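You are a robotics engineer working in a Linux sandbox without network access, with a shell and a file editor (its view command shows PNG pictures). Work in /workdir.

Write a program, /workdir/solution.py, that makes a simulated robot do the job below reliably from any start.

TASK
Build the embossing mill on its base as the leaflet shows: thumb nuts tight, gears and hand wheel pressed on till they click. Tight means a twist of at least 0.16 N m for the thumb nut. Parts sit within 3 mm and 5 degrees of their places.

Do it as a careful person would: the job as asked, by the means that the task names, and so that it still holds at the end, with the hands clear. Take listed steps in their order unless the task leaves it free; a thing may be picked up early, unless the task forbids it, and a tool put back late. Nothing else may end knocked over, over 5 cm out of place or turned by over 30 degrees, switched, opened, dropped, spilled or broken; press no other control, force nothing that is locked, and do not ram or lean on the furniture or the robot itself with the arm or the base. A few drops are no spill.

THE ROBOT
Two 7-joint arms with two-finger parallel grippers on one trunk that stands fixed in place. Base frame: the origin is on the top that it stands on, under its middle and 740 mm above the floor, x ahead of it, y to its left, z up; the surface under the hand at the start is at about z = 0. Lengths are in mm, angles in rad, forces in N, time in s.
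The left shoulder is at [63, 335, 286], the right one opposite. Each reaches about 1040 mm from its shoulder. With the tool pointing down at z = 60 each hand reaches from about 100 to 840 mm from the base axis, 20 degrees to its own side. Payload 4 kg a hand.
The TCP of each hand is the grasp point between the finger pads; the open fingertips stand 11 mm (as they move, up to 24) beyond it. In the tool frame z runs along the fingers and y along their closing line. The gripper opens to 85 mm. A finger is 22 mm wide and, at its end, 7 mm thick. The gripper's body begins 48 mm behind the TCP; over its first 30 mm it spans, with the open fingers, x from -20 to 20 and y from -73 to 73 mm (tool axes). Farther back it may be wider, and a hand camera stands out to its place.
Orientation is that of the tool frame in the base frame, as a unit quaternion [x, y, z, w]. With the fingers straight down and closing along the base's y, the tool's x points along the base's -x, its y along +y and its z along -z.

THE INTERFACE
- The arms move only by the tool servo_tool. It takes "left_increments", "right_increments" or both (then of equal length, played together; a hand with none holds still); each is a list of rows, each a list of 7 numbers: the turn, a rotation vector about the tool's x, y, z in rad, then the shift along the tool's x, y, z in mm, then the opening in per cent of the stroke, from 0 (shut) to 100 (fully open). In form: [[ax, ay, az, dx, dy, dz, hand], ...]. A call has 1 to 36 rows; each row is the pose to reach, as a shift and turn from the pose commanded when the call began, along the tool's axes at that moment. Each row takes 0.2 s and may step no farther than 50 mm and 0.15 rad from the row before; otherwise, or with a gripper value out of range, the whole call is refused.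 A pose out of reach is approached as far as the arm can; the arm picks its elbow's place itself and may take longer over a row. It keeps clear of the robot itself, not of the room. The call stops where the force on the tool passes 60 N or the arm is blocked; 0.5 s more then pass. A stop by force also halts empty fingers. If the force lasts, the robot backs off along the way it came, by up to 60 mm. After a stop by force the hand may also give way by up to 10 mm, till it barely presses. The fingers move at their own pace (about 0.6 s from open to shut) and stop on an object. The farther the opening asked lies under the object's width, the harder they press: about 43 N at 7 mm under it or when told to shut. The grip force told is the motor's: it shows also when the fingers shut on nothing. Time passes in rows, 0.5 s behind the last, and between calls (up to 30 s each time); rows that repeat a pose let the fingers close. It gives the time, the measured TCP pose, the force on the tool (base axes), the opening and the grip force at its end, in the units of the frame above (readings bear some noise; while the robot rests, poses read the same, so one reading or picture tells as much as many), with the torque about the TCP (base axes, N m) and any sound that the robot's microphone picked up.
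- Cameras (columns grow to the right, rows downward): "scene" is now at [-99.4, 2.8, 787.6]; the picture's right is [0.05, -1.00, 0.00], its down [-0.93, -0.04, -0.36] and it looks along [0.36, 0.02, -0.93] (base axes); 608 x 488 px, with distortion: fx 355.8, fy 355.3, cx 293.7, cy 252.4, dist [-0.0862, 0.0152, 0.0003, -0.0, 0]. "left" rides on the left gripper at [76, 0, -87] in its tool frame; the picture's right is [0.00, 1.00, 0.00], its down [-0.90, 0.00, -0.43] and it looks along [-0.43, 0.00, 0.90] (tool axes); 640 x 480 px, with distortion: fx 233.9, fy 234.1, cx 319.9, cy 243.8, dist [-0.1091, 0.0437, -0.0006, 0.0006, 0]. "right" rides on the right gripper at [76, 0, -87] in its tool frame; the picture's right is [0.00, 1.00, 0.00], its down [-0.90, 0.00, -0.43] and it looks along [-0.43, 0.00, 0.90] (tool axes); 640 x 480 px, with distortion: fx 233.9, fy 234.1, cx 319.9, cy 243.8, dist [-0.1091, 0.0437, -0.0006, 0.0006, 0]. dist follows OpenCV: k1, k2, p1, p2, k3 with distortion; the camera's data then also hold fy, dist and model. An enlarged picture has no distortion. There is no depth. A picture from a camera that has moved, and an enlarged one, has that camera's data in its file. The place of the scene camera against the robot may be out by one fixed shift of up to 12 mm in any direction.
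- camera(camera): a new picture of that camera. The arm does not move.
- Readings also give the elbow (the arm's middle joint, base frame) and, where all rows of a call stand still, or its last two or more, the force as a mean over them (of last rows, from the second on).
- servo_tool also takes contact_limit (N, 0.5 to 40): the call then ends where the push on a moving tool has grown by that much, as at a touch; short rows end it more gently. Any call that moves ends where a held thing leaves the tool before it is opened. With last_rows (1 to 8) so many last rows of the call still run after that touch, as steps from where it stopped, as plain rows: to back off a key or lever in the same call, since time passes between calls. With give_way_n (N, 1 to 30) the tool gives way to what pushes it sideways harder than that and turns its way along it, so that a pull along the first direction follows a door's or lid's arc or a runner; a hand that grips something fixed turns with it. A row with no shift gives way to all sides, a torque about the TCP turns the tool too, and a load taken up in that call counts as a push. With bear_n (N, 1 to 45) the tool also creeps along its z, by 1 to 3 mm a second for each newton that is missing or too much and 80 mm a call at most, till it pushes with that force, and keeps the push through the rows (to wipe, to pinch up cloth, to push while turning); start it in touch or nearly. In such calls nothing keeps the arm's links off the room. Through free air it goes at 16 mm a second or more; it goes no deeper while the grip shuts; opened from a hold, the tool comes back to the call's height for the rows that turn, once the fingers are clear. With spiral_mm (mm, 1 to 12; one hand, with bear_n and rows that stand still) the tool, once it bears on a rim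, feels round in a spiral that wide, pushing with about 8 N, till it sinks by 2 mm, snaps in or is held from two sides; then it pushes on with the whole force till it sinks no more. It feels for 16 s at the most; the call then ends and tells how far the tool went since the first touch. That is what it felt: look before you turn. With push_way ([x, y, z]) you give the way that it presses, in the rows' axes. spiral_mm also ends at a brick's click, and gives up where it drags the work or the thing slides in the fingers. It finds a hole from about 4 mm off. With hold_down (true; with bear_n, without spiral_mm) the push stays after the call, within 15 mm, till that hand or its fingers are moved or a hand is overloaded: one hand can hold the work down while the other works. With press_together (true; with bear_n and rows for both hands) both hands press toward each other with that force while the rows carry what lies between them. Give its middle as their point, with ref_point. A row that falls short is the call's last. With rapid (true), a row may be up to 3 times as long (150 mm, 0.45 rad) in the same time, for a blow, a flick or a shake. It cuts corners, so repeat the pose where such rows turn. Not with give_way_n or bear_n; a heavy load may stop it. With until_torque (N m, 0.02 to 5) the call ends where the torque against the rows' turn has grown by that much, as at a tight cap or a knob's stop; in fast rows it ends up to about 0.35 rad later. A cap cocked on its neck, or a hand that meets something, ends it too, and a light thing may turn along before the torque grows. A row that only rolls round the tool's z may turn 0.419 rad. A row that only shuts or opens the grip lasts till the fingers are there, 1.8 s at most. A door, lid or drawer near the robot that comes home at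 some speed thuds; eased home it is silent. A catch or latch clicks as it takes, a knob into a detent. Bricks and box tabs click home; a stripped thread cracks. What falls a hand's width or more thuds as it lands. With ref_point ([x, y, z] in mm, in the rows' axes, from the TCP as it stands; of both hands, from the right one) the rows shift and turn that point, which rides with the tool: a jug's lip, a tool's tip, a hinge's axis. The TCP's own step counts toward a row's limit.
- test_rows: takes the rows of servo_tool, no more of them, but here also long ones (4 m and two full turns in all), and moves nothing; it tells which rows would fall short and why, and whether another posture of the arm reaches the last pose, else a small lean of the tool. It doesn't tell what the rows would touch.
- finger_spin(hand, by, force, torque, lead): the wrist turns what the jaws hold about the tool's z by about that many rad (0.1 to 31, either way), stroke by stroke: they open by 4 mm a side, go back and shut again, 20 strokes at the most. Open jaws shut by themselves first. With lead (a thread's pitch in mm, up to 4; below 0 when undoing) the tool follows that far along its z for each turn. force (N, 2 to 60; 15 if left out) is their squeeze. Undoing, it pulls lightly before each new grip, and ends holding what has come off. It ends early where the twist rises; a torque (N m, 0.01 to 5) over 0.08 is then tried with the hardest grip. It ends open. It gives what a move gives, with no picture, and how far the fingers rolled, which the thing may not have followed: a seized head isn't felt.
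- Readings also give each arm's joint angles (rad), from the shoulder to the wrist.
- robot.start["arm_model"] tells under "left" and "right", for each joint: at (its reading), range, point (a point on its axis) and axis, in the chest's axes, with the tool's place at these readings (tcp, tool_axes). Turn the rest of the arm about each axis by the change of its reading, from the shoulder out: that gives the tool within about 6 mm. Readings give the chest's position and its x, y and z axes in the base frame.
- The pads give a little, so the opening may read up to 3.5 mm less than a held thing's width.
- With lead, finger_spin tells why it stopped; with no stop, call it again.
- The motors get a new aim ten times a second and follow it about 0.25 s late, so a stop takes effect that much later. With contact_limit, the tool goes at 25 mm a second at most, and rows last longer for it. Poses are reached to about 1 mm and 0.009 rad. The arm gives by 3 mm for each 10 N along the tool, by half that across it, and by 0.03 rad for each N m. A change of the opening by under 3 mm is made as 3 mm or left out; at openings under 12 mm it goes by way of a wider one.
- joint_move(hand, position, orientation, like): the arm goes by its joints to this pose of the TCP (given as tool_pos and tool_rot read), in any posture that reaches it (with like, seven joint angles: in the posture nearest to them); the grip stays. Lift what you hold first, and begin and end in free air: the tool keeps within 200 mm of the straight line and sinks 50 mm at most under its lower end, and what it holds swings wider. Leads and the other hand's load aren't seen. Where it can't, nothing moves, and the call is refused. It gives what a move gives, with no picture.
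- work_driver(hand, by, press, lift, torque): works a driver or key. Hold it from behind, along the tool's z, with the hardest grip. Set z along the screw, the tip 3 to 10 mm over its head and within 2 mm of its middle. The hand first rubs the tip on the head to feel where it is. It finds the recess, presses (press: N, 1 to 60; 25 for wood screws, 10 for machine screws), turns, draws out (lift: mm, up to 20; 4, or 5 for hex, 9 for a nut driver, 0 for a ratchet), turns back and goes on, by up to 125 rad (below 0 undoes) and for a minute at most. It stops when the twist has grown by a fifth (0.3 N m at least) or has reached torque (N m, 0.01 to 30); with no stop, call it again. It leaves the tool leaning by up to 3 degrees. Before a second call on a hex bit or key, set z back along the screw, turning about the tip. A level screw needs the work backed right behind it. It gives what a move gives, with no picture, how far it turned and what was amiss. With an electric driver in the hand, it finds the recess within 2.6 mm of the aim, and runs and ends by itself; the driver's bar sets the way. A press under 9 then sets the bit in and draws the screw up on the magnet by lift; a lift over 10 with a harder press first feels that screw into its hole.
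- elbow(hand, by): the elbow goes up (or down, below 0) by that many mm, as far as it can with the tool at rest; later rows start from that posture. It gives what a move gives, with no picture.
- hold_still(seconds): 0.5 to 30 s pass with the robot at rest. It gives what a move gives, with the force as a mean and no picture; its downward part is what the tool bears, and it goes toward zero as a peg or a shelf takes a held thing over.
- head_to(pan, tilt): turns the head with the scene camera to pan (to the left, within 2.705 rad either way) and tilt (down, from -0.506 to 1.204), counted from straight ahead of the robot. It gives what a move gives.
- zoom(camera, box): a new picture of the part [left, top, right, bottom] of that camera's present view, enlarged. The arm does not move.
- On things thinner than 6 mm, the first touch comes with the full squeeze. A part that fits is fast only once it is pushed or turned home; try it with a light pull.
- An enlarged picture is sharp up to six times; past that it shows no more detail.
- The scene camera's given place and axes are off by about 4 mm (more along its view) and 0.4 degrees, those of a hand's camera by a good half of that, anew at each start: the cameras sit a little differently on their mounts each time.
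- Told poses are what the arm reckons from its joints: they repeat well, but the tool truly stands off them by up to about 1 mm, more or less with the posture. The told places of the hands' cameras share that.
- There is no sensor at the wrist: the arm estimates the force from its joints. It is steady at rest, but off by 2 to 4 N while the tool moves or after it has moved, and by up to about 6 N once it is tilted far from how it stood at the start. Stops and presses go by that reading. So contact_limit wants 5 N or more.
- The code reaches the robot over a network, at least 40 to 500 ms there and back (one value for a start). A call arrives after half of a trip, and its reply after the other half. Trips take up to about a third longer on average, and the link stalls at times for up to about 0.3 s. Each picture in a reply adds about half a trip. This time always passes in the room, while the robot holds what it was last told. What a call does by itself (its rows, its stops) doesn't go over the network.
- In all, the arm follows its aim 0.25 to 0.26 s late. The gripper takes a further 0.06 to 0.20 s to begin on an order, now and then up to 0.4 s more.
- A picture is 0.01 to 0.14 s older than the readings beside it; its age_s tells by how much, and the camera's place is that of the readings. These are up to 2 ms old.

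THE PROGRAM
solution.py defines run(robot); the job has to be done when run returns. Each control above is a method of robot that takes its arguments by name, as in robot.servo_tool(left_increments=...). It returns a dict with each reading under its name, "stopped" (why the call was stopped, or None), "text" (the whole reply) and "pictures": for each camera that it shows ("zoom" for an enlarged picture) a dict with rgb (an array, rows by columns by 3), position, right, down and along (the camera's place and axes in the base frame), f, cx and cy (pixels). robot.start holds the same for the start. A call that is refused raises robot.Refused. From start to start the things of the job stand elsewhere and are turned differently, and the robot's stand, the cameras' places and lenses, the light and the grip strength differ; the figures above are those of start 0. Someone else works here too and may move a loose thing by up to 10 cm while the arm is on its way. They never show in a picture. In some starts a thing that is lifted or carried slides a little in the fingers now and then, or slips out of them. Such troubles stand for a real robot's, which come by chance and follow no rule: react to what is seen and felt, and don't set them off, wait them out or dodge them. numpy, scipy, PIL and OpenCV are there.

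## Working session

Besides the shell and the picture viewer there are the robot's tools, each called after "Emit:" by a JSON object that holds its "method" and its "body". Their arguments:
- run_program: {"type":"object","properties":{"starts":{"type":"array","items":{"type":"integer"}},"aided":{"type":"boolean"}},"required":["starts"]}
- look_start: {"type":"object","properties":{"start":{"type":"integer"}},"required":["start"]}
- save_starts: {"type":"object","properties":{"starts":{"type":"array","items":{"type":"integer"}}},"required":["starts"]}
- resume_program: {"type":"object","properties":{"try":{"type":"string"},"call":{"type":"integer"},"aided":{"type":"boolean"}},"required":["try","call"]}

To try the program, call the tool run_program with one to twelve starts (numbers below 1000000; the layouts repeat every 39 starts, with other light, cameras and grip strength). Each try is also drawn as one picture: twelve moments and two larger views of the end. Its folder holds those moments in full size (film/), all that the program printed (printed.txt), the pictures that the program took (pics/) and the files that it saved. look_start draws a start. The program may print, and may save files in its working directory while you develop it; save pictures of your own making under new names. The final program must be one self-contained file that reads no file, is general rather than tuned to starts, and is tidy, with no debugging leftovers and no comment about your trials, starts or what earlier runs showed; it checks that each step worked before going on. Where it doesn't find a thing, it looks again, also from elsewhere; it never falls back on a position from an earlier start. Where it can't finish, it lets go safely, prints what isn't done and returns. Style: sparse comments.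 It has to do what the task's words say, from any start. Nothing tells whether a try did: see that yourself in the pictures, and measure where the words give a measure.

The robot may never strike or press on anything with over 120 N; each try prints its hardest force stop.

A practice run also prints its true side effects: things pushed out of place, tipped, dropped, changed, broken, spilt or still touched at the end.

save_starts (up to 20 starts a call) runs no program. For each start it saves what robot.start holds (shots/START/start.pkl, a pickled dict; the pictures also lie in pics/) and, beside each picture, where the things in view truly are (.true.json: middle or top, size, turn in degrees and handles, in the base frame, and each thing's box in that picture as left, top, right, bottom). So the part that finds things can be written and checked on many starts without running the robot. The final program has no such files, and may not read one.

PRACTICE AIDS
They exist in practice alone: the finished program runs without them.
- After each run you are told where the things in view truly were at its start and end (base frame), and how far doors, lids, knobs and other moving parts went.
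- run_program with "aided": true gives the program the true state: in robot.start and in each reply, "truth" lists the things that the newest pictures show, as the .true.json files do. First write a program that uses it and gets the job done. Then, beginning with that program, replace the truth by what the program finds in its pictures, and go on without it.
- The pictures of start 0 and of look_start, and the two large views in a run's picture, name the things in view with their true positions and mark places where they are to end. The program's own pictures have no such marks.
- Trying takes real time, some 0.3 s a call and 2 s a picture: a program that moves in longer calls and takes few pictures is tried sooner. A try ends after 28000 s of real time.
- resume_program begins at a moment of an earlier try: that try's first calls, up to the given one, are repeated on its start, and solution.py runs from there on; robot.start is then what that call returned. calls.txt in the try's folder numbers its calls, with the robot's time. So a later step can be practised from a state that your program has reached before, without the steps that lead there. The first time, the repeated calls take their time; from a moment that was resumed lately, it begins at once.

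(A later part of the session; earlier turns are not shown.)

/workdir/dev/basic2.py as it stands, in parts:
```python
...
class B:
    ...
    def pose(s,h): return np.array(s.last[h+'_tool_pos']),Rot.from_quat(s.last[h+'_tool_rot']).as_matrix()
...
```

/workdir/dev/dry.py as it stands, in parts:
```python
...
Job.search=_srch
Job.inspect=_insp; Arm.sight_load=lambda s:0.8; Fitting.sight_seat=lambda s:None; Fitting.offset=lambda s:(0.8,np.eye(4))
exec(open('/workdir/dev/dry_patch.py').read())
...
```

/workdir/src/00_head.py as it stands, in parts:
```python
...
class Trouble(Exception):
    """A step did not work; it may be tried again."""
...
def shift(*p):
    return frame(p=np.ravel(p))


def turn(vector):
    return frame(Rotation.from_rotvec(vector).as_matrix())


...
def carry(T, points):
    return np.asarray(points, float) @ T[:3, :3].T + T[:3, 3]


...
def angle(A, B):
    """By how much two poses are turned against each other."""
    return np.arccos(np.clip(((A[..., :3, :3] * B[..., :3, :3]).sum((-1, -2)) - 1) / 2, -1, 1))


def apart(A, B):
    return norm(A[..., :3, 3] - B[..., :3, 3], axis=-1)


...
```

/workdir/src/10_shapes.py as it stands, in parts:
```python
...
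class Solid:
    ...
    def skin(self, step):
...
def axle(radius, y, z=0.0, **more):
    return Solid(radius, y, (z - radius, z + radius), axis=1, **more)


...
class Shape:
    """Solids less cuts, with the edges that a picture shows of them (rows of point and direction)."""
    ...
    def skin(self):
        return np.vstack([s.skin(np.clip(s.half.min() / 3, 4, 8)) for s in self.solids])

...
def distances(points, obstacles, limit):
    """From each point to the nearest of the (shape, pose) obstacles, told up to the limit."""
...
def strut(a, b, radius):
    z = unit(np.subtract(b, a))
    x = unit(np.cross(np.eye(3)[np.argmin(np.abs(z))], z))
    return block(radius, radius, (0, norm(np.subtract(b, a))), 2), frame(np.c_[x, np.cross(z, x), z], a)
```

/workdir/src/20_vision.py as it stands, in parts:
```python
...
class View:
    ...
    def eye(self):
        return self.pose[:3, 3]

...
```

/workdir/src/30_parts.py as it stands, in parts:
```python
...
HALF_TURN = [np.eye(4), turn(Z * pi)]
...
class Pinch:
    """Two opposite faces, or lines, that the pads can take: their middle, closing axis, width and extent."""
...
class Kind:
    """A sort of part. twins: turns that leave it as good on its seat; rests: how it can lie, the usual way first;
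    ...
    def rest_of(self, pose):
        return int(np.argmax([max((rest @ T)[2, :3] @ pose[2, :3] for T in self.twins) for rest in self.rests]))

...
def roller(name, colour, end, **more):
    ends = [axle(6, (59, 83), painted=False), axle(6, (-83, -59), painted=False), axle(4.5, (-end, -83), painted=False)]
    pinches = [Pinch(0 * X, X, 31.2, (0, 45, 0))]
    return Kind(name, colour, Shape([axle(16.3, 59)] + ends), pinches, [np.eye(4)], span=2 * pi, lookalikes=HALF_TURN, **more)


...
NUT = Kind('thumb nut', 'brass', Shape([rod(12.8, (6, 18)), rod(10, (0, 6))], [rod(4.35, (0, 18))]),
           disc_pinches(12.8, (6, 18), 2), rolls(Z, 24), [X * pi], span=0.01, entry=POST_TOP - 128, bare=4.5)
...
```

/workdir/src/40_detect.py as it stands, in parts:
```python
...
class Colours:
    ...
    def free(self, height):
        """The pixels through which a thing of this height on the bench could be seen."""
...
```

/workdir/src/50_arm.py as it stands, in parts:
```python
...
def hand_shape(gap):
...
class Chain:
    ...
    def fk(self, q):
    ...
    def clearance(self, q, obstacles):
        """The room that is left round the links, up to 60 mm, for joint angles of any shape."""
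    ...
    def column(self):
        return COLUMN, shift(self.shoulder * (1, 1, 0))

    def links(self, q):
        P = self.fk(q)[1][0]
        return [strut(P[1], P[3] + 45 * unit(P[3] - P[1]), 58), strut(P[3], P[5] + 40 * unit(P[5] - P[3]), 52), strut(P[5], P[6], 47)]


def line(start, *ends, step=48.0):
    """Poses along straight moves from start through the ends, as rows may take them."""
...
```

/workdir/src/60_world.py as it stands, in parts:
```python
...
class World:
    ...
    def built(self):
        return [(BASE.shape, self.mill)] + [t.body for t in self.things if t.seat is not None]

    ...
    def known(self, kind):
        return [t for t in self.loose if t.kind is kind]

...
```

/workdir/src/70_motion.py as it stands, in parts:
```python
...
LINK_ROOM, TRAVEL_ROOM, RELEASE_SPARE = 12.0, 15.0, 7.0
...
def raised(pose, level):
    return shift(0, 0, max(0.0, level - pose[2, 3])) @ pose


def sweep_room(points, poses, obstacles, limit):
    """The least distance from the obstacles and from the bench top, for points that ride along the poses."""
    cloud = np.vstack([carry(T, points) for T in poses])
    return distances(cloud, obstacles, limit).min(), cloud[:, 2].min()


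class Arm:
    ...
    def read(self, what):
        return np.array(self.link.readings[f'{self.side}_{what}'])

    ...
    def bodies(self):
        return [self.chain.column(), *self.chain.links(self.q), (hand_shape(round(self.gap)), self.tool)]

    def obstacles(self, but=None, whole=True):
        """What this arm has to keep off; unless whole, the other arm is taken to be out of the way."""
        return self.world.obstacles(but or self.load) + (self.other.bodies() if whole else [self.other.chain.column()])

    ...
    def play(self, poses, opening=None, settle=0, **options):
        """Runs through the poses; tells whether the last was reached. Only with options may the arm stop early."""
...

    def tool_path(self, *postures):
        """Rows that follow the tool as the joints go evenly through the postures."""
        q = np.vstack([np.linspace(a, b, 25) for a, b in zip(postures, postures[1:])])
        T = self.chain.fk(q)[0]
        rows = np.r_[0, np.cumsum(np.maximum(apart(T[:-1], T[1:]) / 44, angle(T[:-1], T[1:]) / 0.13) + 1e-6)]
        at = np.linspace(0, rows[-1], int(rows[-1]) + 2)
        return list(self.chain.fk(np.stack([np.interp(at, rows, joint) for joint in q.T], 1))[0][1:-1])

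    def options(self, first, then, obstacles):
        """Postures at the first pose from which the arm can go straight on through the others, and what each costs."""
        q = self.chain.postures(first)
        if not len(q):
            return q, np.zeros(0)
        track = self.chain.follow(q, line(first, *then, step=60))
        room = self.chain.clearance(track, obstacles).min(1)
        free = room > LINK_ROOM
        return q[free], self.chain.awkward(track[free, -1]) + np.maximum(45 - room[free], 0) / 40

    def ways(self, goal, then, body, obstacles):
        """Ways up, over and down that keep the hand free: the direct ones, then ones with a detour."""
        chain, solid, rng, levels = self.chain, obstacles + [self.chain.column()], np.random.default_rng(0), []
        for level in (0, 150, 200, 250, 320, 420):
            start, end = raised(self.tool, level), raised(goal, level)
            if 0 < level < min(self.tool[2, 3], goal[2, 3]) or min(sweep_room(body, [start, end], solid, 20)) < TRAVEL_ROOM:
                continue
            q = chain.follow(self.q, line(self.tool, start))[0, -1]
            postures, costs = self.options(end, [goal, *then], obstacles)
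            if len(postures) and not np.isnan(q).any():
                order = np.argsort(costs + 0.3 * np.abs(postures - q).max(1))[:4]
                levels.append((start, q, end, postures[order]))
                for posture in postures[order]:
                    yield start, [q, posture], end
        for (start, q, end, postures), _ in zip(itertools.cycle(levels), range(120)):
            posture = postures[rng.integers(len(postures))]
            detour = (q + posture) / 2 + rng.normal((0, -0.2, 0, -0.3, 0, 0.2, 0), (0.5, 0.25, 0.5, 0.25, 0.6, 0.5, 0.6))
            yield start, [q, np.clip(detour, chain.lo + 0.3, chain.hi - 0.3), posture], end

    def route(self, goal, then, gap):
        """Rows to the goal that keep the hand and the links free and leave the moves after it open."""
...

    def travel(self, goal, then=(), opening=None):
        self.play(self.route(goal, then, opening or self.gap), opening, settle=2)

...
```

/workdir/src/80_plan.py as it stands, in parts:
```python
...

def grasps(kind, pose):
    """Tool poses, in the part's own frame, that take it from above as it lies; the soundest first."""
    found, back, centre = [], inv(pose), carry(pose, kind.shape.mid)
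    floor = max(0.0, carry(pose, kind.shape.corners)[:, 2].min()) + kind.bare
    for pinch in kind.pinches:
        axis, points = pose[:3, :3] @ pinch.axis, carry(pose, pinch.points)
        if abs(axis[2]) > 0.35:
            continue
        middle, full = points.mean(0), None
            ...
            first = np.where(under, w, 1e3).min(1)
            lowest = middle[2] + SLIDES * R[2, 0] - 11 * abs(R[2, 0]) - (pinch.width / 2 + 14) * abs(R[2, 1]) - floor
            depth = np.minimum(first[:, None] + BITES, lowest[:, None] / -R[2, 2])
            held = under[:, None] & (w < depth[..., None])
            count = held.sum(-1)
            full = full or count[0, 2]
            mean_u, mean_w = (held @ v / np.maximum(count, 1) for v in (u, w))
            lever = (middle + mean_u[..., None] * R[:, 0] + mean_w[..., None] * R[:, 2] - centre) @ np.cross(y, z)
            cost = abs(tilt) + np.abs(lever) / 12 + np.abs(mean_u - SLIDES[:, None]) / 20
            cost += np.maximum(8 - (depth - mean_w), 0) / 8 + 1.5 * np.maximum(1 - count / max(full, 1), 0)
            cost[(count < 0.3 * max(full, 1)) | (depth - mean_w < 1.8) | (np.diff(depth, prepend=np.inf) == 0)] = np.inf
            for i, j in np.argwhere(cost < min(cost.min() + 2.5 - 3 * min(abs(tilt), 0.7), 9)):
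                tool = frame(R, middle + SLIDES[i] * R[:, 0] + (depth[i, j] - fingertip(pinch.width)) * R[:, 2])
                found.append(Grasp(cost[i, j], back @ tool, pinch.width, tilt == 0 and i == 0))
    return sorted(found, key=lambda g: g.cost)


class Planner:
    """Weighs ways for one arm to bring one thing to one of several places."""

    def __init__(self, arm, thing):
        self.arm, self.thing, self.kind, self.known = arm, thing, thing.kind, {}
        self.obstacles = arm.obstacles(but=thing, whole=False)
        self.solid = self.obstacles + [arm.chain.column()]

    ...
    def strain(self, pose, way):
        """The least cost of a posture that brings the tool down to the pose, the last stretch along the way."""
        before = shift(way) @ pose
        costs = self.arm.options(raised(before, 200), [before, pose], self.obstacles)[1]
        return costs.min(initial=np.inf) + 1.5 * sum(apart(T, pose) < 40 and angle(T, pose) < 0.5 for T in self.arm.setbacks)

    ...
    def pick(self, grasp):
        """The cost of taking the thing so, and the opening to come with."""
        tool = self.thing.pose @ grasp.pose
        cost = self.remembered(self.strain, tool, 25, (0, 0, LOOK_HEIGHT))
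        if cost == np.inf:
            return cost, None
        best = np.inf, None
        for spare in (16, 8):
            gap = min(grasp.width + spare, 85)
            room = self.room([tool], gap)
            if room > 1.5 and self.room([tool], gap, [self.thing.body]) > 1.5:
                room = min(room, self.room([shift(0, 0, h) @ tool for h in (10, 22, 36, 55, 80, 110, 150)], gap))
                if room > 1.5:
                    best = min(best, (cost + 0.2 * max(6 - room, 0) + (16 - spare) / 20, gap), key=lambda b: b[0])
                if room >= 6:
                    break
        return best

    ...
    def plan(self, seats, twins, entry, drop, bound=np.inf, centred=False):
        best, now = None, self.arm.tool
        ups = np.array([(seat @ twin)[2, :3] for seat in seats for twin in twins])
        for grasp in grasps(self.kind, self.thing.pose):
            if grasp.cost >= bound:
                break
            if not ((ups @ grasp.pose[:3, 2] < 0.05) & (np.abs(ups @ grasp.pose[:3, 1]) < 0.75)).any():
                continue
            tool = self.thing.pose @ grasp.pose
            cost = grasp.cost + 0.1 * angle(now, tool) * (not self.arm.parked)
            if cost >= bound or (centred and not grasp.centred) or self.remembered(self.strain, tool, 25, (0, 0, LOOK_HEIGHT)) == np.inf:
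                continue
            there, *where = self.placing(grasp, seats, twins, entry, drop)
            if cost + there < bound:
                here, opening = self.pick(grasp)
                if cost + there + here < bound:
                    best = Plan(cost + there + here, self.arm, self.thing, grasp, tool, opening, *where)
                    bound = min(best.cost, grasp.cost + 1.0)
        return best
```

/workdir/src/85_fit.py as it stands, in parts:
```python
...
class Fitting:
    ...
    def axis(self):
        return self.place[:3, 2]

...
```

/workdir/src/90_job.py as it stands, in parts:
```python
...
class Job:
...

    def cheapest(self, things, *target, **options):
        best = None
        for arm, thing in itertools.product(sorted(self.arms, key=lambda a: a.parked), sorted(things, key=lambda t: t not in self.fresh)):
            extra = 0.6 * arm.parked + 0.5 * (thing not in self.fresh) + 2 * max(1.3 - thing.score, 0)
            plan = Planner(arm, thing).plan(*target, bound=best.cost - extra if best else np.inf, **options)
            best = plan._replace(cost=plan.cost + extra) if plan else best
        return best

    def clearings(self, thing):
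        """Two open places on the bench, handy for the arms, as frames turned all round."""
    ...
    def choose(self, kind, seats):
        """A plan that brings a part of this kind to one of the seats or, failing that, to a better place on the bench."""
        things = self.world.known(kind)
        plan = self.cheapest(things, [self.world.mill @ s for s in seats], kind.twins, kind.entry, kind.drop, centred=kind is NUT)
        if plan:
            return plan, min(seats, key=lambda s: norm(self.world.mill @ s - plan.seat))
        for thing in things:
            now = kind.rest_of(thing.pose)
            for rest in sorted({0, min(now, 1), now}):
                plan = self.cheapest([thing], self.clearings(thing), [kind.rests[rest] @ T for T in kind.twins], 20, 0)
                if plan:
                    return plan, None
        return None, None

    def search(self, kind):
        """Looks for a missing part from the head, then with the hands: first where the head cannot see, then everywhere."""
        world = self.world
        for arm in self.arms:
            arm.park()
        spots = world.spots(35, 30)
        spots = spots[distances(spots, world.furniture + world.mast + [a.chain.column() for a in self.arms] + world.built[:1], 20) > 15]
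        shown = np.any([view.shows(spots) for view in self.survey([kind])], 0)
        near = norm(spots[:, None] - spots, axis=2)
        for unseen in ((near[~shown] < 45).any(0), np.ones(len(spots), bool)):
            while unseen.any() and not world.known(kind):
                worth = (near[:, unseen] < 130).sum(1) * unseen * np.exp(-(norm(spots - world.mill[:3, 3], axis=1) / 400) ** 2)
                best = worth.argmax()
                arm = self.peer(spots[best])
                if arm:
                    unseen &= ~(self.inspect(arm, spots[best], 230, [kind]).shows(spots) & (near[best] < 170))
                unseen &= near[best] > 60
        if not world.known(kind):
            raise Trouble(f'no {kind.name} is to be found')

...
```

View /workdir/view/a.jpg

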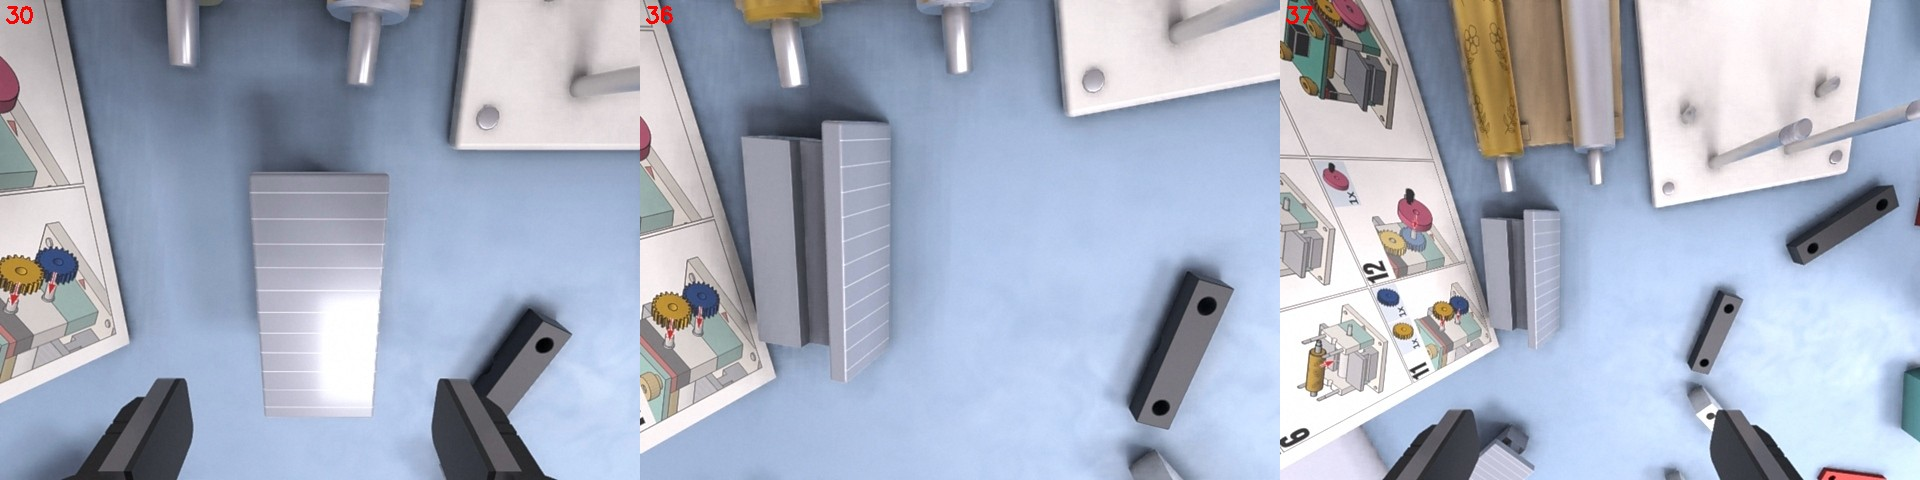

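```bash
cd /workdir
python3 - <<'E'
p='src/70_motion.py'; s=open(p).read()
a=s.index('    def tool_path(self, *postures):'); b=s.index('    def options(self, first')
s=s[:a]+s[b:]
a=s.index('    def ways(self, goal'); b=s.index('    def travel(self, goal')
s=s[:a]+s[b:]
s=s.replace("self.play(self.route(goal, then, opening or self.gap), opening, settle=2)","self.play(Router(self, goal, then, opening or self.gap).rows(), opening, settle=2)")
s=s.replace("(self.other.bodies() if whole else [self.other.chain.column()])","(self.other.bodies() if whole else self.other.chain.stood_up())")
s=s.replace("unless whole, the other arm is taken to be out of the way","unless whole, the other arm is taken to be parked")
s+='''

class Router:
    """Finds rows up, over and down to a goal that keep the hand and the links free and leave the moves after it open."""

    def __init__(self, arm, goal, then, gap):
        self.arm, self.chain, self.goal, self.then = arm, arm.chain, goal, list(then)
        self.obstacles = arm.obstacles()
        self.solid = self.obstacles + [arm.chain.column()]
        self.hand = self.body = np.vstack([hand_shape(round(g)).skin[::5] for g in {arm.gap, gap}])
        if arm.load is not None:
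            self.body = np.vstack([self.hand, carry(arm.held, arm.load.kind.shape.skin[::3])])
        self.least = np.clip(arm.chain.clearance(arm.q, self.obstacles) - 2, -0.5, LINK_ROOM)

    def lifts(self, pose):
        """Poses straight above this one with the hand in the open, and what each costs."""
        found, below = [], pose
        least = min(sweep_room(self.hand, [pose], self.solid, 3)[0] - 2, 1)
        for level in [pose[2, 3]] + [z for z in (90, 120, 150, 200, 250, 320, 420) if z > pose[2, 3] + 10]:
            lifted = raised(pose, level)
            if sweep_room(self.hand, [below] + line(below, lifted, step=20), self.solid, 3)[0] < least:
                break
            room, lowest = sweep_room(self.body, [lifted], self.solid, 20)
            if min(room, lowest) > TRAVEL_ROOM:
                found.append(((level - pose[2, 3]) / 300 + max(70 - lowest, 0) / 25, lifted))
            below = lifted
        return found

    def leg(self, start, q, posture, end=None):
        """Rows that follow the tool as the joints go evenly to the posture; None where the hand would not be free."""
        steps = np.linspace(q, posture, 25)
        T = self.chain.fk(steps)[0]
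        rows = np.r_[0, np.cumsum(np.maximum(apart(T[:-1], T[1:]) / 44, angle(T[:-1], T[1:]) / 0.13) + 1e-6)]
        at = np.linspace(0, rows[-1], 2 * int(rows[-1]) + 3)
        T = self.chain.fk(np.stack([np.interp(at, rows, joint) for joint in steps.T], 1))[0]
        if min(sweep_room(self.body, T[1:-1], self.solid, 20)) > TRAVEL_ROOM - 1:
            return line(start, *T[2:-1:2], T[-1] if end is None else end)

    def follow(self, q, poses):
        track = self.chain.follow(q, poses)[0]
        if self.chain.clearance(track, self.obstacles).min() > self.least:
            return track[-1]

    def attempts(self, nodes, targets):
        """Pairs of a reached place and a target posture: the direct ones, then ones from ever new places on random detours."""
        def cost(node, target):
            return node[0] + target[0] + 0.3 * np.abs(target[1] - node[1]).max()

        yield from sorted(itertools.product(nodes, targets), key=lambda pair: cost(*pair))[:60]
        rng = np.random.default_rng(0)
        for _ in range(500):
            spent, q, start, rows = min((nodes[i] for i in rng.integers(len(nodes), size=2)), key=lambda n: n[0])
            toward = rng.uniform(0, 0.7) * (targets[rng.integers(len(targets))][1] - q)
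            step = rng.uniform(0.4, 1.2) * rng.normal((0, -0.1, 0, -0.15, 0, 0.1, 0), (0.5, 0.25, 0.5, 0.25, 0.6, 0.5, 0.6))
            leg = self.leg(start, q, np.clip(q + toward + step, self.chain.lo + 0.2, self.chain.hi - 0.2))
            q = self.follow(q, leg) if leg else None
            if q is not None:
                nodes.append((spent + len(leg) / 20, q, leg[-1], rows + leg))
                yield nodes[-1], min(targets, key=lambda target: cost(nodes[-1], target) + rng.uniform(0, 1.5))

    def rows(self):
        arm, chain, nodes, targets, found = self.arm, self.chain, [], [], []
        for cost, start in self.lifts(arm.tool):
            q = self.follow(arm.q, line(arm.tool, start))
            if q is not None:
                nodes.append((cost, q, start, line(arm.tool, start)))
        for cost, end in self.lifts(self.goal) if sweep_room(self.hand, [self.goal], self.solid, 3)[0] > 1 else ():
            targets += [(cost + more, q, end) for q, more in zip(*arm.options(end, [self.goal] + self.then, self.obstacles))]
        if not targets:
            raise Trouble(f'the {arm.side} hand has no room')
        for (spent, q, start, rows), (_, posture, end) in self.attempts(nodes or [(0, arm.q, arm.tool, [])], targets):
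            leg = self.leg(start, q, posture, end)
            q = None if leg is None else self.follow(q, leg + line(end, self.goal) + line(self.goal, *self.then, step=60))
            if q is not None:
                awkward, wanted = chain.awkward(np.array([q, posture]))
                found.append((awkward + (len(rows) + len(leg)) / 40, rows + leg + line(end, self.goal)))
                if awkward < wanted + 0.6 or len(found) > 5:
                    break
        if not found:
            raise Trouble(f'the {arm.side} arm has no free way')
        return min(found, key=lambda f: f[0])[1]
'''
open(p,'w').write(s)

p='src/50_arm.py'; s=open(p).read()
s=s.replace('''    def links(self, q):''','''    def stood_up(self):
        return [self.column(), strut(self.shoulder, self.shoulder + (-45, 0, 470), 60)]

    def links(self, q):''')
open(p,'w').write(s)

p='src/30_parts.py'; s=open(p).read()
s=s.replace('''    pinches = [Pinch(0 * X, X, 31.2, (0, 45, 0))]
    return Kind(name, colour, Shape([axle(16.3, 59)] + ends), pinches, [np.eye(4)], span=2 * pi, lookalikes=HALF_TURN, **more)''','''    leans = [turn(Y * a) for a in (0, 0.17, -0.17, 0.34, -0.34)]
    pinches = [Pinch(0 * X, X, 31.2, (0, 45, 0), T) for T in leans]
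    return Kind(name, colour, Shape([axle(16.3, 59)] + ends), pinches, leans, span=2 * pi, lookalikes=HALF_TURN, **more)''')
open(p,'w').write(s)

p='src/80_plan.py'; s=open(p).read()
s=s.replace("def grasps(kind, pose):","def grasps(kind, pose, thorough):")
s=s.replace("cost = abs(tilt) + np.abs(lever) / 12","cost = abs(tilt) + 1.5 * abs(axis[2]) + np.abs(lever) / 12")
s=s.replace("cost < min(cost.min() + 2.5 - 3 * min(abs(tilt), 0.7), 9)):","cost < min(cost.min() + 2.5 - 3 * min(abs(tilt), 0.7) + 9 * thorough, 9)):")
s=s.replace('''    def __init__(self, arm, thing):
        self.arm, self.thing, self.kind, self.known = arm, thing, thing.kind, {}''','''    def __init__(self, arm, thing, thorough=False):
        self.arm, self.thing, self.kind, self.thorough, self.known = arm, thing, thing.kind, thorough, {}''')
s=s.replace('''        costs = self.arm.options(raised(before, 200), [before, pose], self.obstacles)[1]
        return costs.min(initial=np.inf) + 1.5 * sum(apart(T, pose) < 40 and angle(T, pose) < 0.5 for T in self.arm.setbacks)''','''        costs = self.arm.options(raised(before, 120 if self.thorough else 200), [before, pose], self.obstacles)[1]
        setbacks = sum(apart(T, pose) < 40 and angle(T, pose) < 0.5 for T in self.arm.setbacks)
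        return costs.min(initial=np.inf) + 1.5 * setbacks if setbacks < 3 else np.inf''')
s=s.replace('''        for spare in (16, 8):''','''        for spare in (16, 8, 5) if self.thorough else (16, 8):''')
s=s.replace('''            if room > 1.5 and self.room([tool], gap, [self.thing.body]) > 1.5:
                room = min(room, self.room([shift(0, 0, h) @ tool for h in (10, 22, 36, 55, 80, 110, 150)], gap))''','''            if room > 1.5 and self.room([shift(0, 0, h) @ tool for h in (0, 5, 10, 18)], gap, [self.thing.body]) > 1.5:
                room = min(room, self.room([shift(0, 0, h) @ tool for h in (10, 22, 36, 55, 80, 110)], gap))''')
s=s.replace("for grasp in grasps(self.kind, self.thing.pose):","for grasp in grasps(self.kind, self.thing.pose, self.thorough):")
open(p,'w').write(s)

p='src/90_job.py'; s=open(p).read()
s=s.replace('''    def cheapest(self, things, *target, **options):''','''    def cheapest(self, things, thorough, *target, **options):''')
s=s.replace('''            extra = 0.6 * arm.parked + 0.5 * (thing not in self.fresh) + 2 * max(1.3 - thing.score, 0)
            plan = Planner(arm, thing).plan(''','''            # Parts close to the mill go first, since they get harder to reach as it grows.
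            aside = np.clip(distances(thing.points, self.world.built[:1], 50).min(), 10, 50) / 25
            extra = 0.6 * arm.parked + 0.5 * (thing not in self.fresh) + 2 * max(1.3 - thing.score, 0) + aside
            plan = Planner(arm, thing, thorough).plan(''')
a=s.index("        things = self.world.known(kind)\n        plan = self.cheapest"); b=s.index("    def search(self, kind):")
s=s[:a]+'''        things, places = self.world.known(kind), [self.world.mill @ s for s in seats]
        for thorough in (False, True):
            plan = self.cheapest(things, thorough, places, kind.twins, kind.entry, kind.drop, centred=kind is NUT)
            if plan:
                return plan, min(seats, key=lambda s: norm(self.world.mill @ s - plan.seat))
        for thing in things:
            now = kind.rest_of(thing.pose)
            for rest, thorough in itertools.product(sorted({0, min(now, 1), now}), (False, True)):
                plan = self.cheapest([thing], thorough, self.clearings(thing), [kind.rests[rest] @ T for T in kind.twins], 20, 0)
                if plan:
                    return plan, None
        return None, None

'''+s[b:]
open(p,'w').write(s)
E
cat dev/feas.py | head -22; sed -i 's/^Job.inspect=_insp;/Clicking.check=lambda s:True\nJob.inspect=_insp;/' dev/dry.py; export OMP_NUM_THREADS=1; (timeout 550 python3 dev/dry.py 12 5 > /tmp/d1.txt 2>&1 &  timeout 550 python3 dev/dry.py 8 17 > /tmp/d2.txt 2>&1; wait); cat /tmp/d1.txt /tmp/d2.txt
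```

```text
exec(open('/workdir/dev/load.py').read())
KINDS={k.name:k for k,_ in STEPS}
def fake(s):
    st=pickle.load(open(f'/workdir/shots/{s}/start.pkl','rb')); _ROBOT[0].start=st; job=Job(_ROBOT[0]); w=job.world
    d=pickle.load(open(f'/workdir/dev/worlds/{s}.pkl','rb')); w.mill=d['mill']; w.set_room(np.array([[-350,-600],[450,600.]])); w.furniture=[(LEAFLET,d['leaf'])]
    w.things=[Thing(KINDS[n],T) for n,T in d['things']]
    for k,seats in STEPS:
        while sum(t.kind is k for t in w.things)<len(seats): w.things.append(Thing(k,shift(440,-420-60*len(w.things)%3+w.mill[1,3]*.5+70*(20-len(w.things)),0)@k.rests[0])); w.things[-1].made=1
    for a in job.arms: a.parked=True
    return job
if __name__=='__main__':
  for s in map(int,sys.argv[1:]):
    job=fake(s); w=job.world; out=[]; T0=time.time(); last=None
    for kind,seats in STEPS:
        for seat in seats:
            t0=time.time(); best=None
            for arm in sorted(job.arms,key=lambda a:a is not last):
                for th in [t for t in w.loose if t.kind is kind]:
                    extra=0.5*(arm is not last)
                    p=Planner(arm,th).plan([w.mill@seat],kind.twins,kind.entry,kind.drop,(best.cost if best else np.inf)-extra,centred=kind is NUT)
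                    if p: best=p._replace(cost=p.cost+extra)
            if best is None:
12 95s 405sim c4 c4 feed:l feed:l side:l side:l+(10s) plai:lr21(12s) whit:l whit:l patt:l blac:rr10 blac:rt10r12 pres:r pres:lt45 top:lt10 thum:l thum:l thum:l thum:l yell:rt81(25s) blue:rt62(14s) hand:rt71
5 93s 405sim c4 c4 feed:l feed:l side:l side:rr8 plai:rr21(15s) whit:r(12s) whit:rt10 patt:r blac:rr10 blac:lr10 pres:r pres:r top:r thum:r thum:r thum:l thum:l+ yell:rt81(11s) blue:rt73(20s) hand:rt76(10s)
8 136s 434sim c4 c4 feed:l feed:l side:r side:lt53r7 plai:lr21(21s) whit:l whit:l patt:l blac:lr10 blac:rr10 pres:l pres:rt10 top:r thum:r thum:r thum:l thum:l+(27s) yell:rt81(24s) blue:rt81(27s) hand:rt71
17 215s 547sim c4 c4 feed:l feed:l side:r(10s) side:lt45r8(19s) **plain roller [434. -14.] the plain roller cannot be approached**(96s) whit:l whit:lt20 patt:l blac:lr10 blac:lr10 pres:r pres:rt10 top:r thum:r thum:r thum:l thum:r+[left hand has no room,left hand has no room,right hand has no room](36s) yell:rt86 blue:rt80(18s) hand:rt80(10s)
```

```bash
cd /workdir; ls; wc -l src/*.py; ls dev runs
```

```text
__pycache__
dev
pics
runs
shots
solution.py
src
start0
view
   66 src/00_head.py
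  150 src/10_shapes.py
  117 src/20_vision.py
  130 src/30_parts.py
  133 src/40_detect.py
  151 src/50_arm.py
  171 src/60_world.py
  270 src/70_motion.py
  129 src/80_plan.py
  139 src/85_fit.py
  288 src/90_job.py
 1744 total
dev:
basic.py
basic2.py
build.sh
cfg.txt
col.py
dims.py
dims2.py
dims3.py
dims4.py
dry.py
dry_patch.py
exp.py
feas.py
harness.py
kin.py
kin0.py
l
lay.py
load.py
main_exp.py
main_steps.py
main_survey.py
meas.py
mkworlds.py
mont.py
show.py
t1.py
t2.py
t3.py
t4.py
t5.py
t6.py
t7.py
t8.py
t9.py
worlds
zs.py

runs:
002_start1
004_start5
005_start5
006_start5
007_start5
008_start5
009_start0
009_start12
009_start30
010_start12
011_start12
012_start17
013_start17
014_start17
015_start17
016_start17
017_start17
018_start17
019_start17
020_start17
021_start17
022_start12
022_start17
022_start30
023_start12
023_start20
023_start3
023_start8
024_start3
025_start3
026_start3
```

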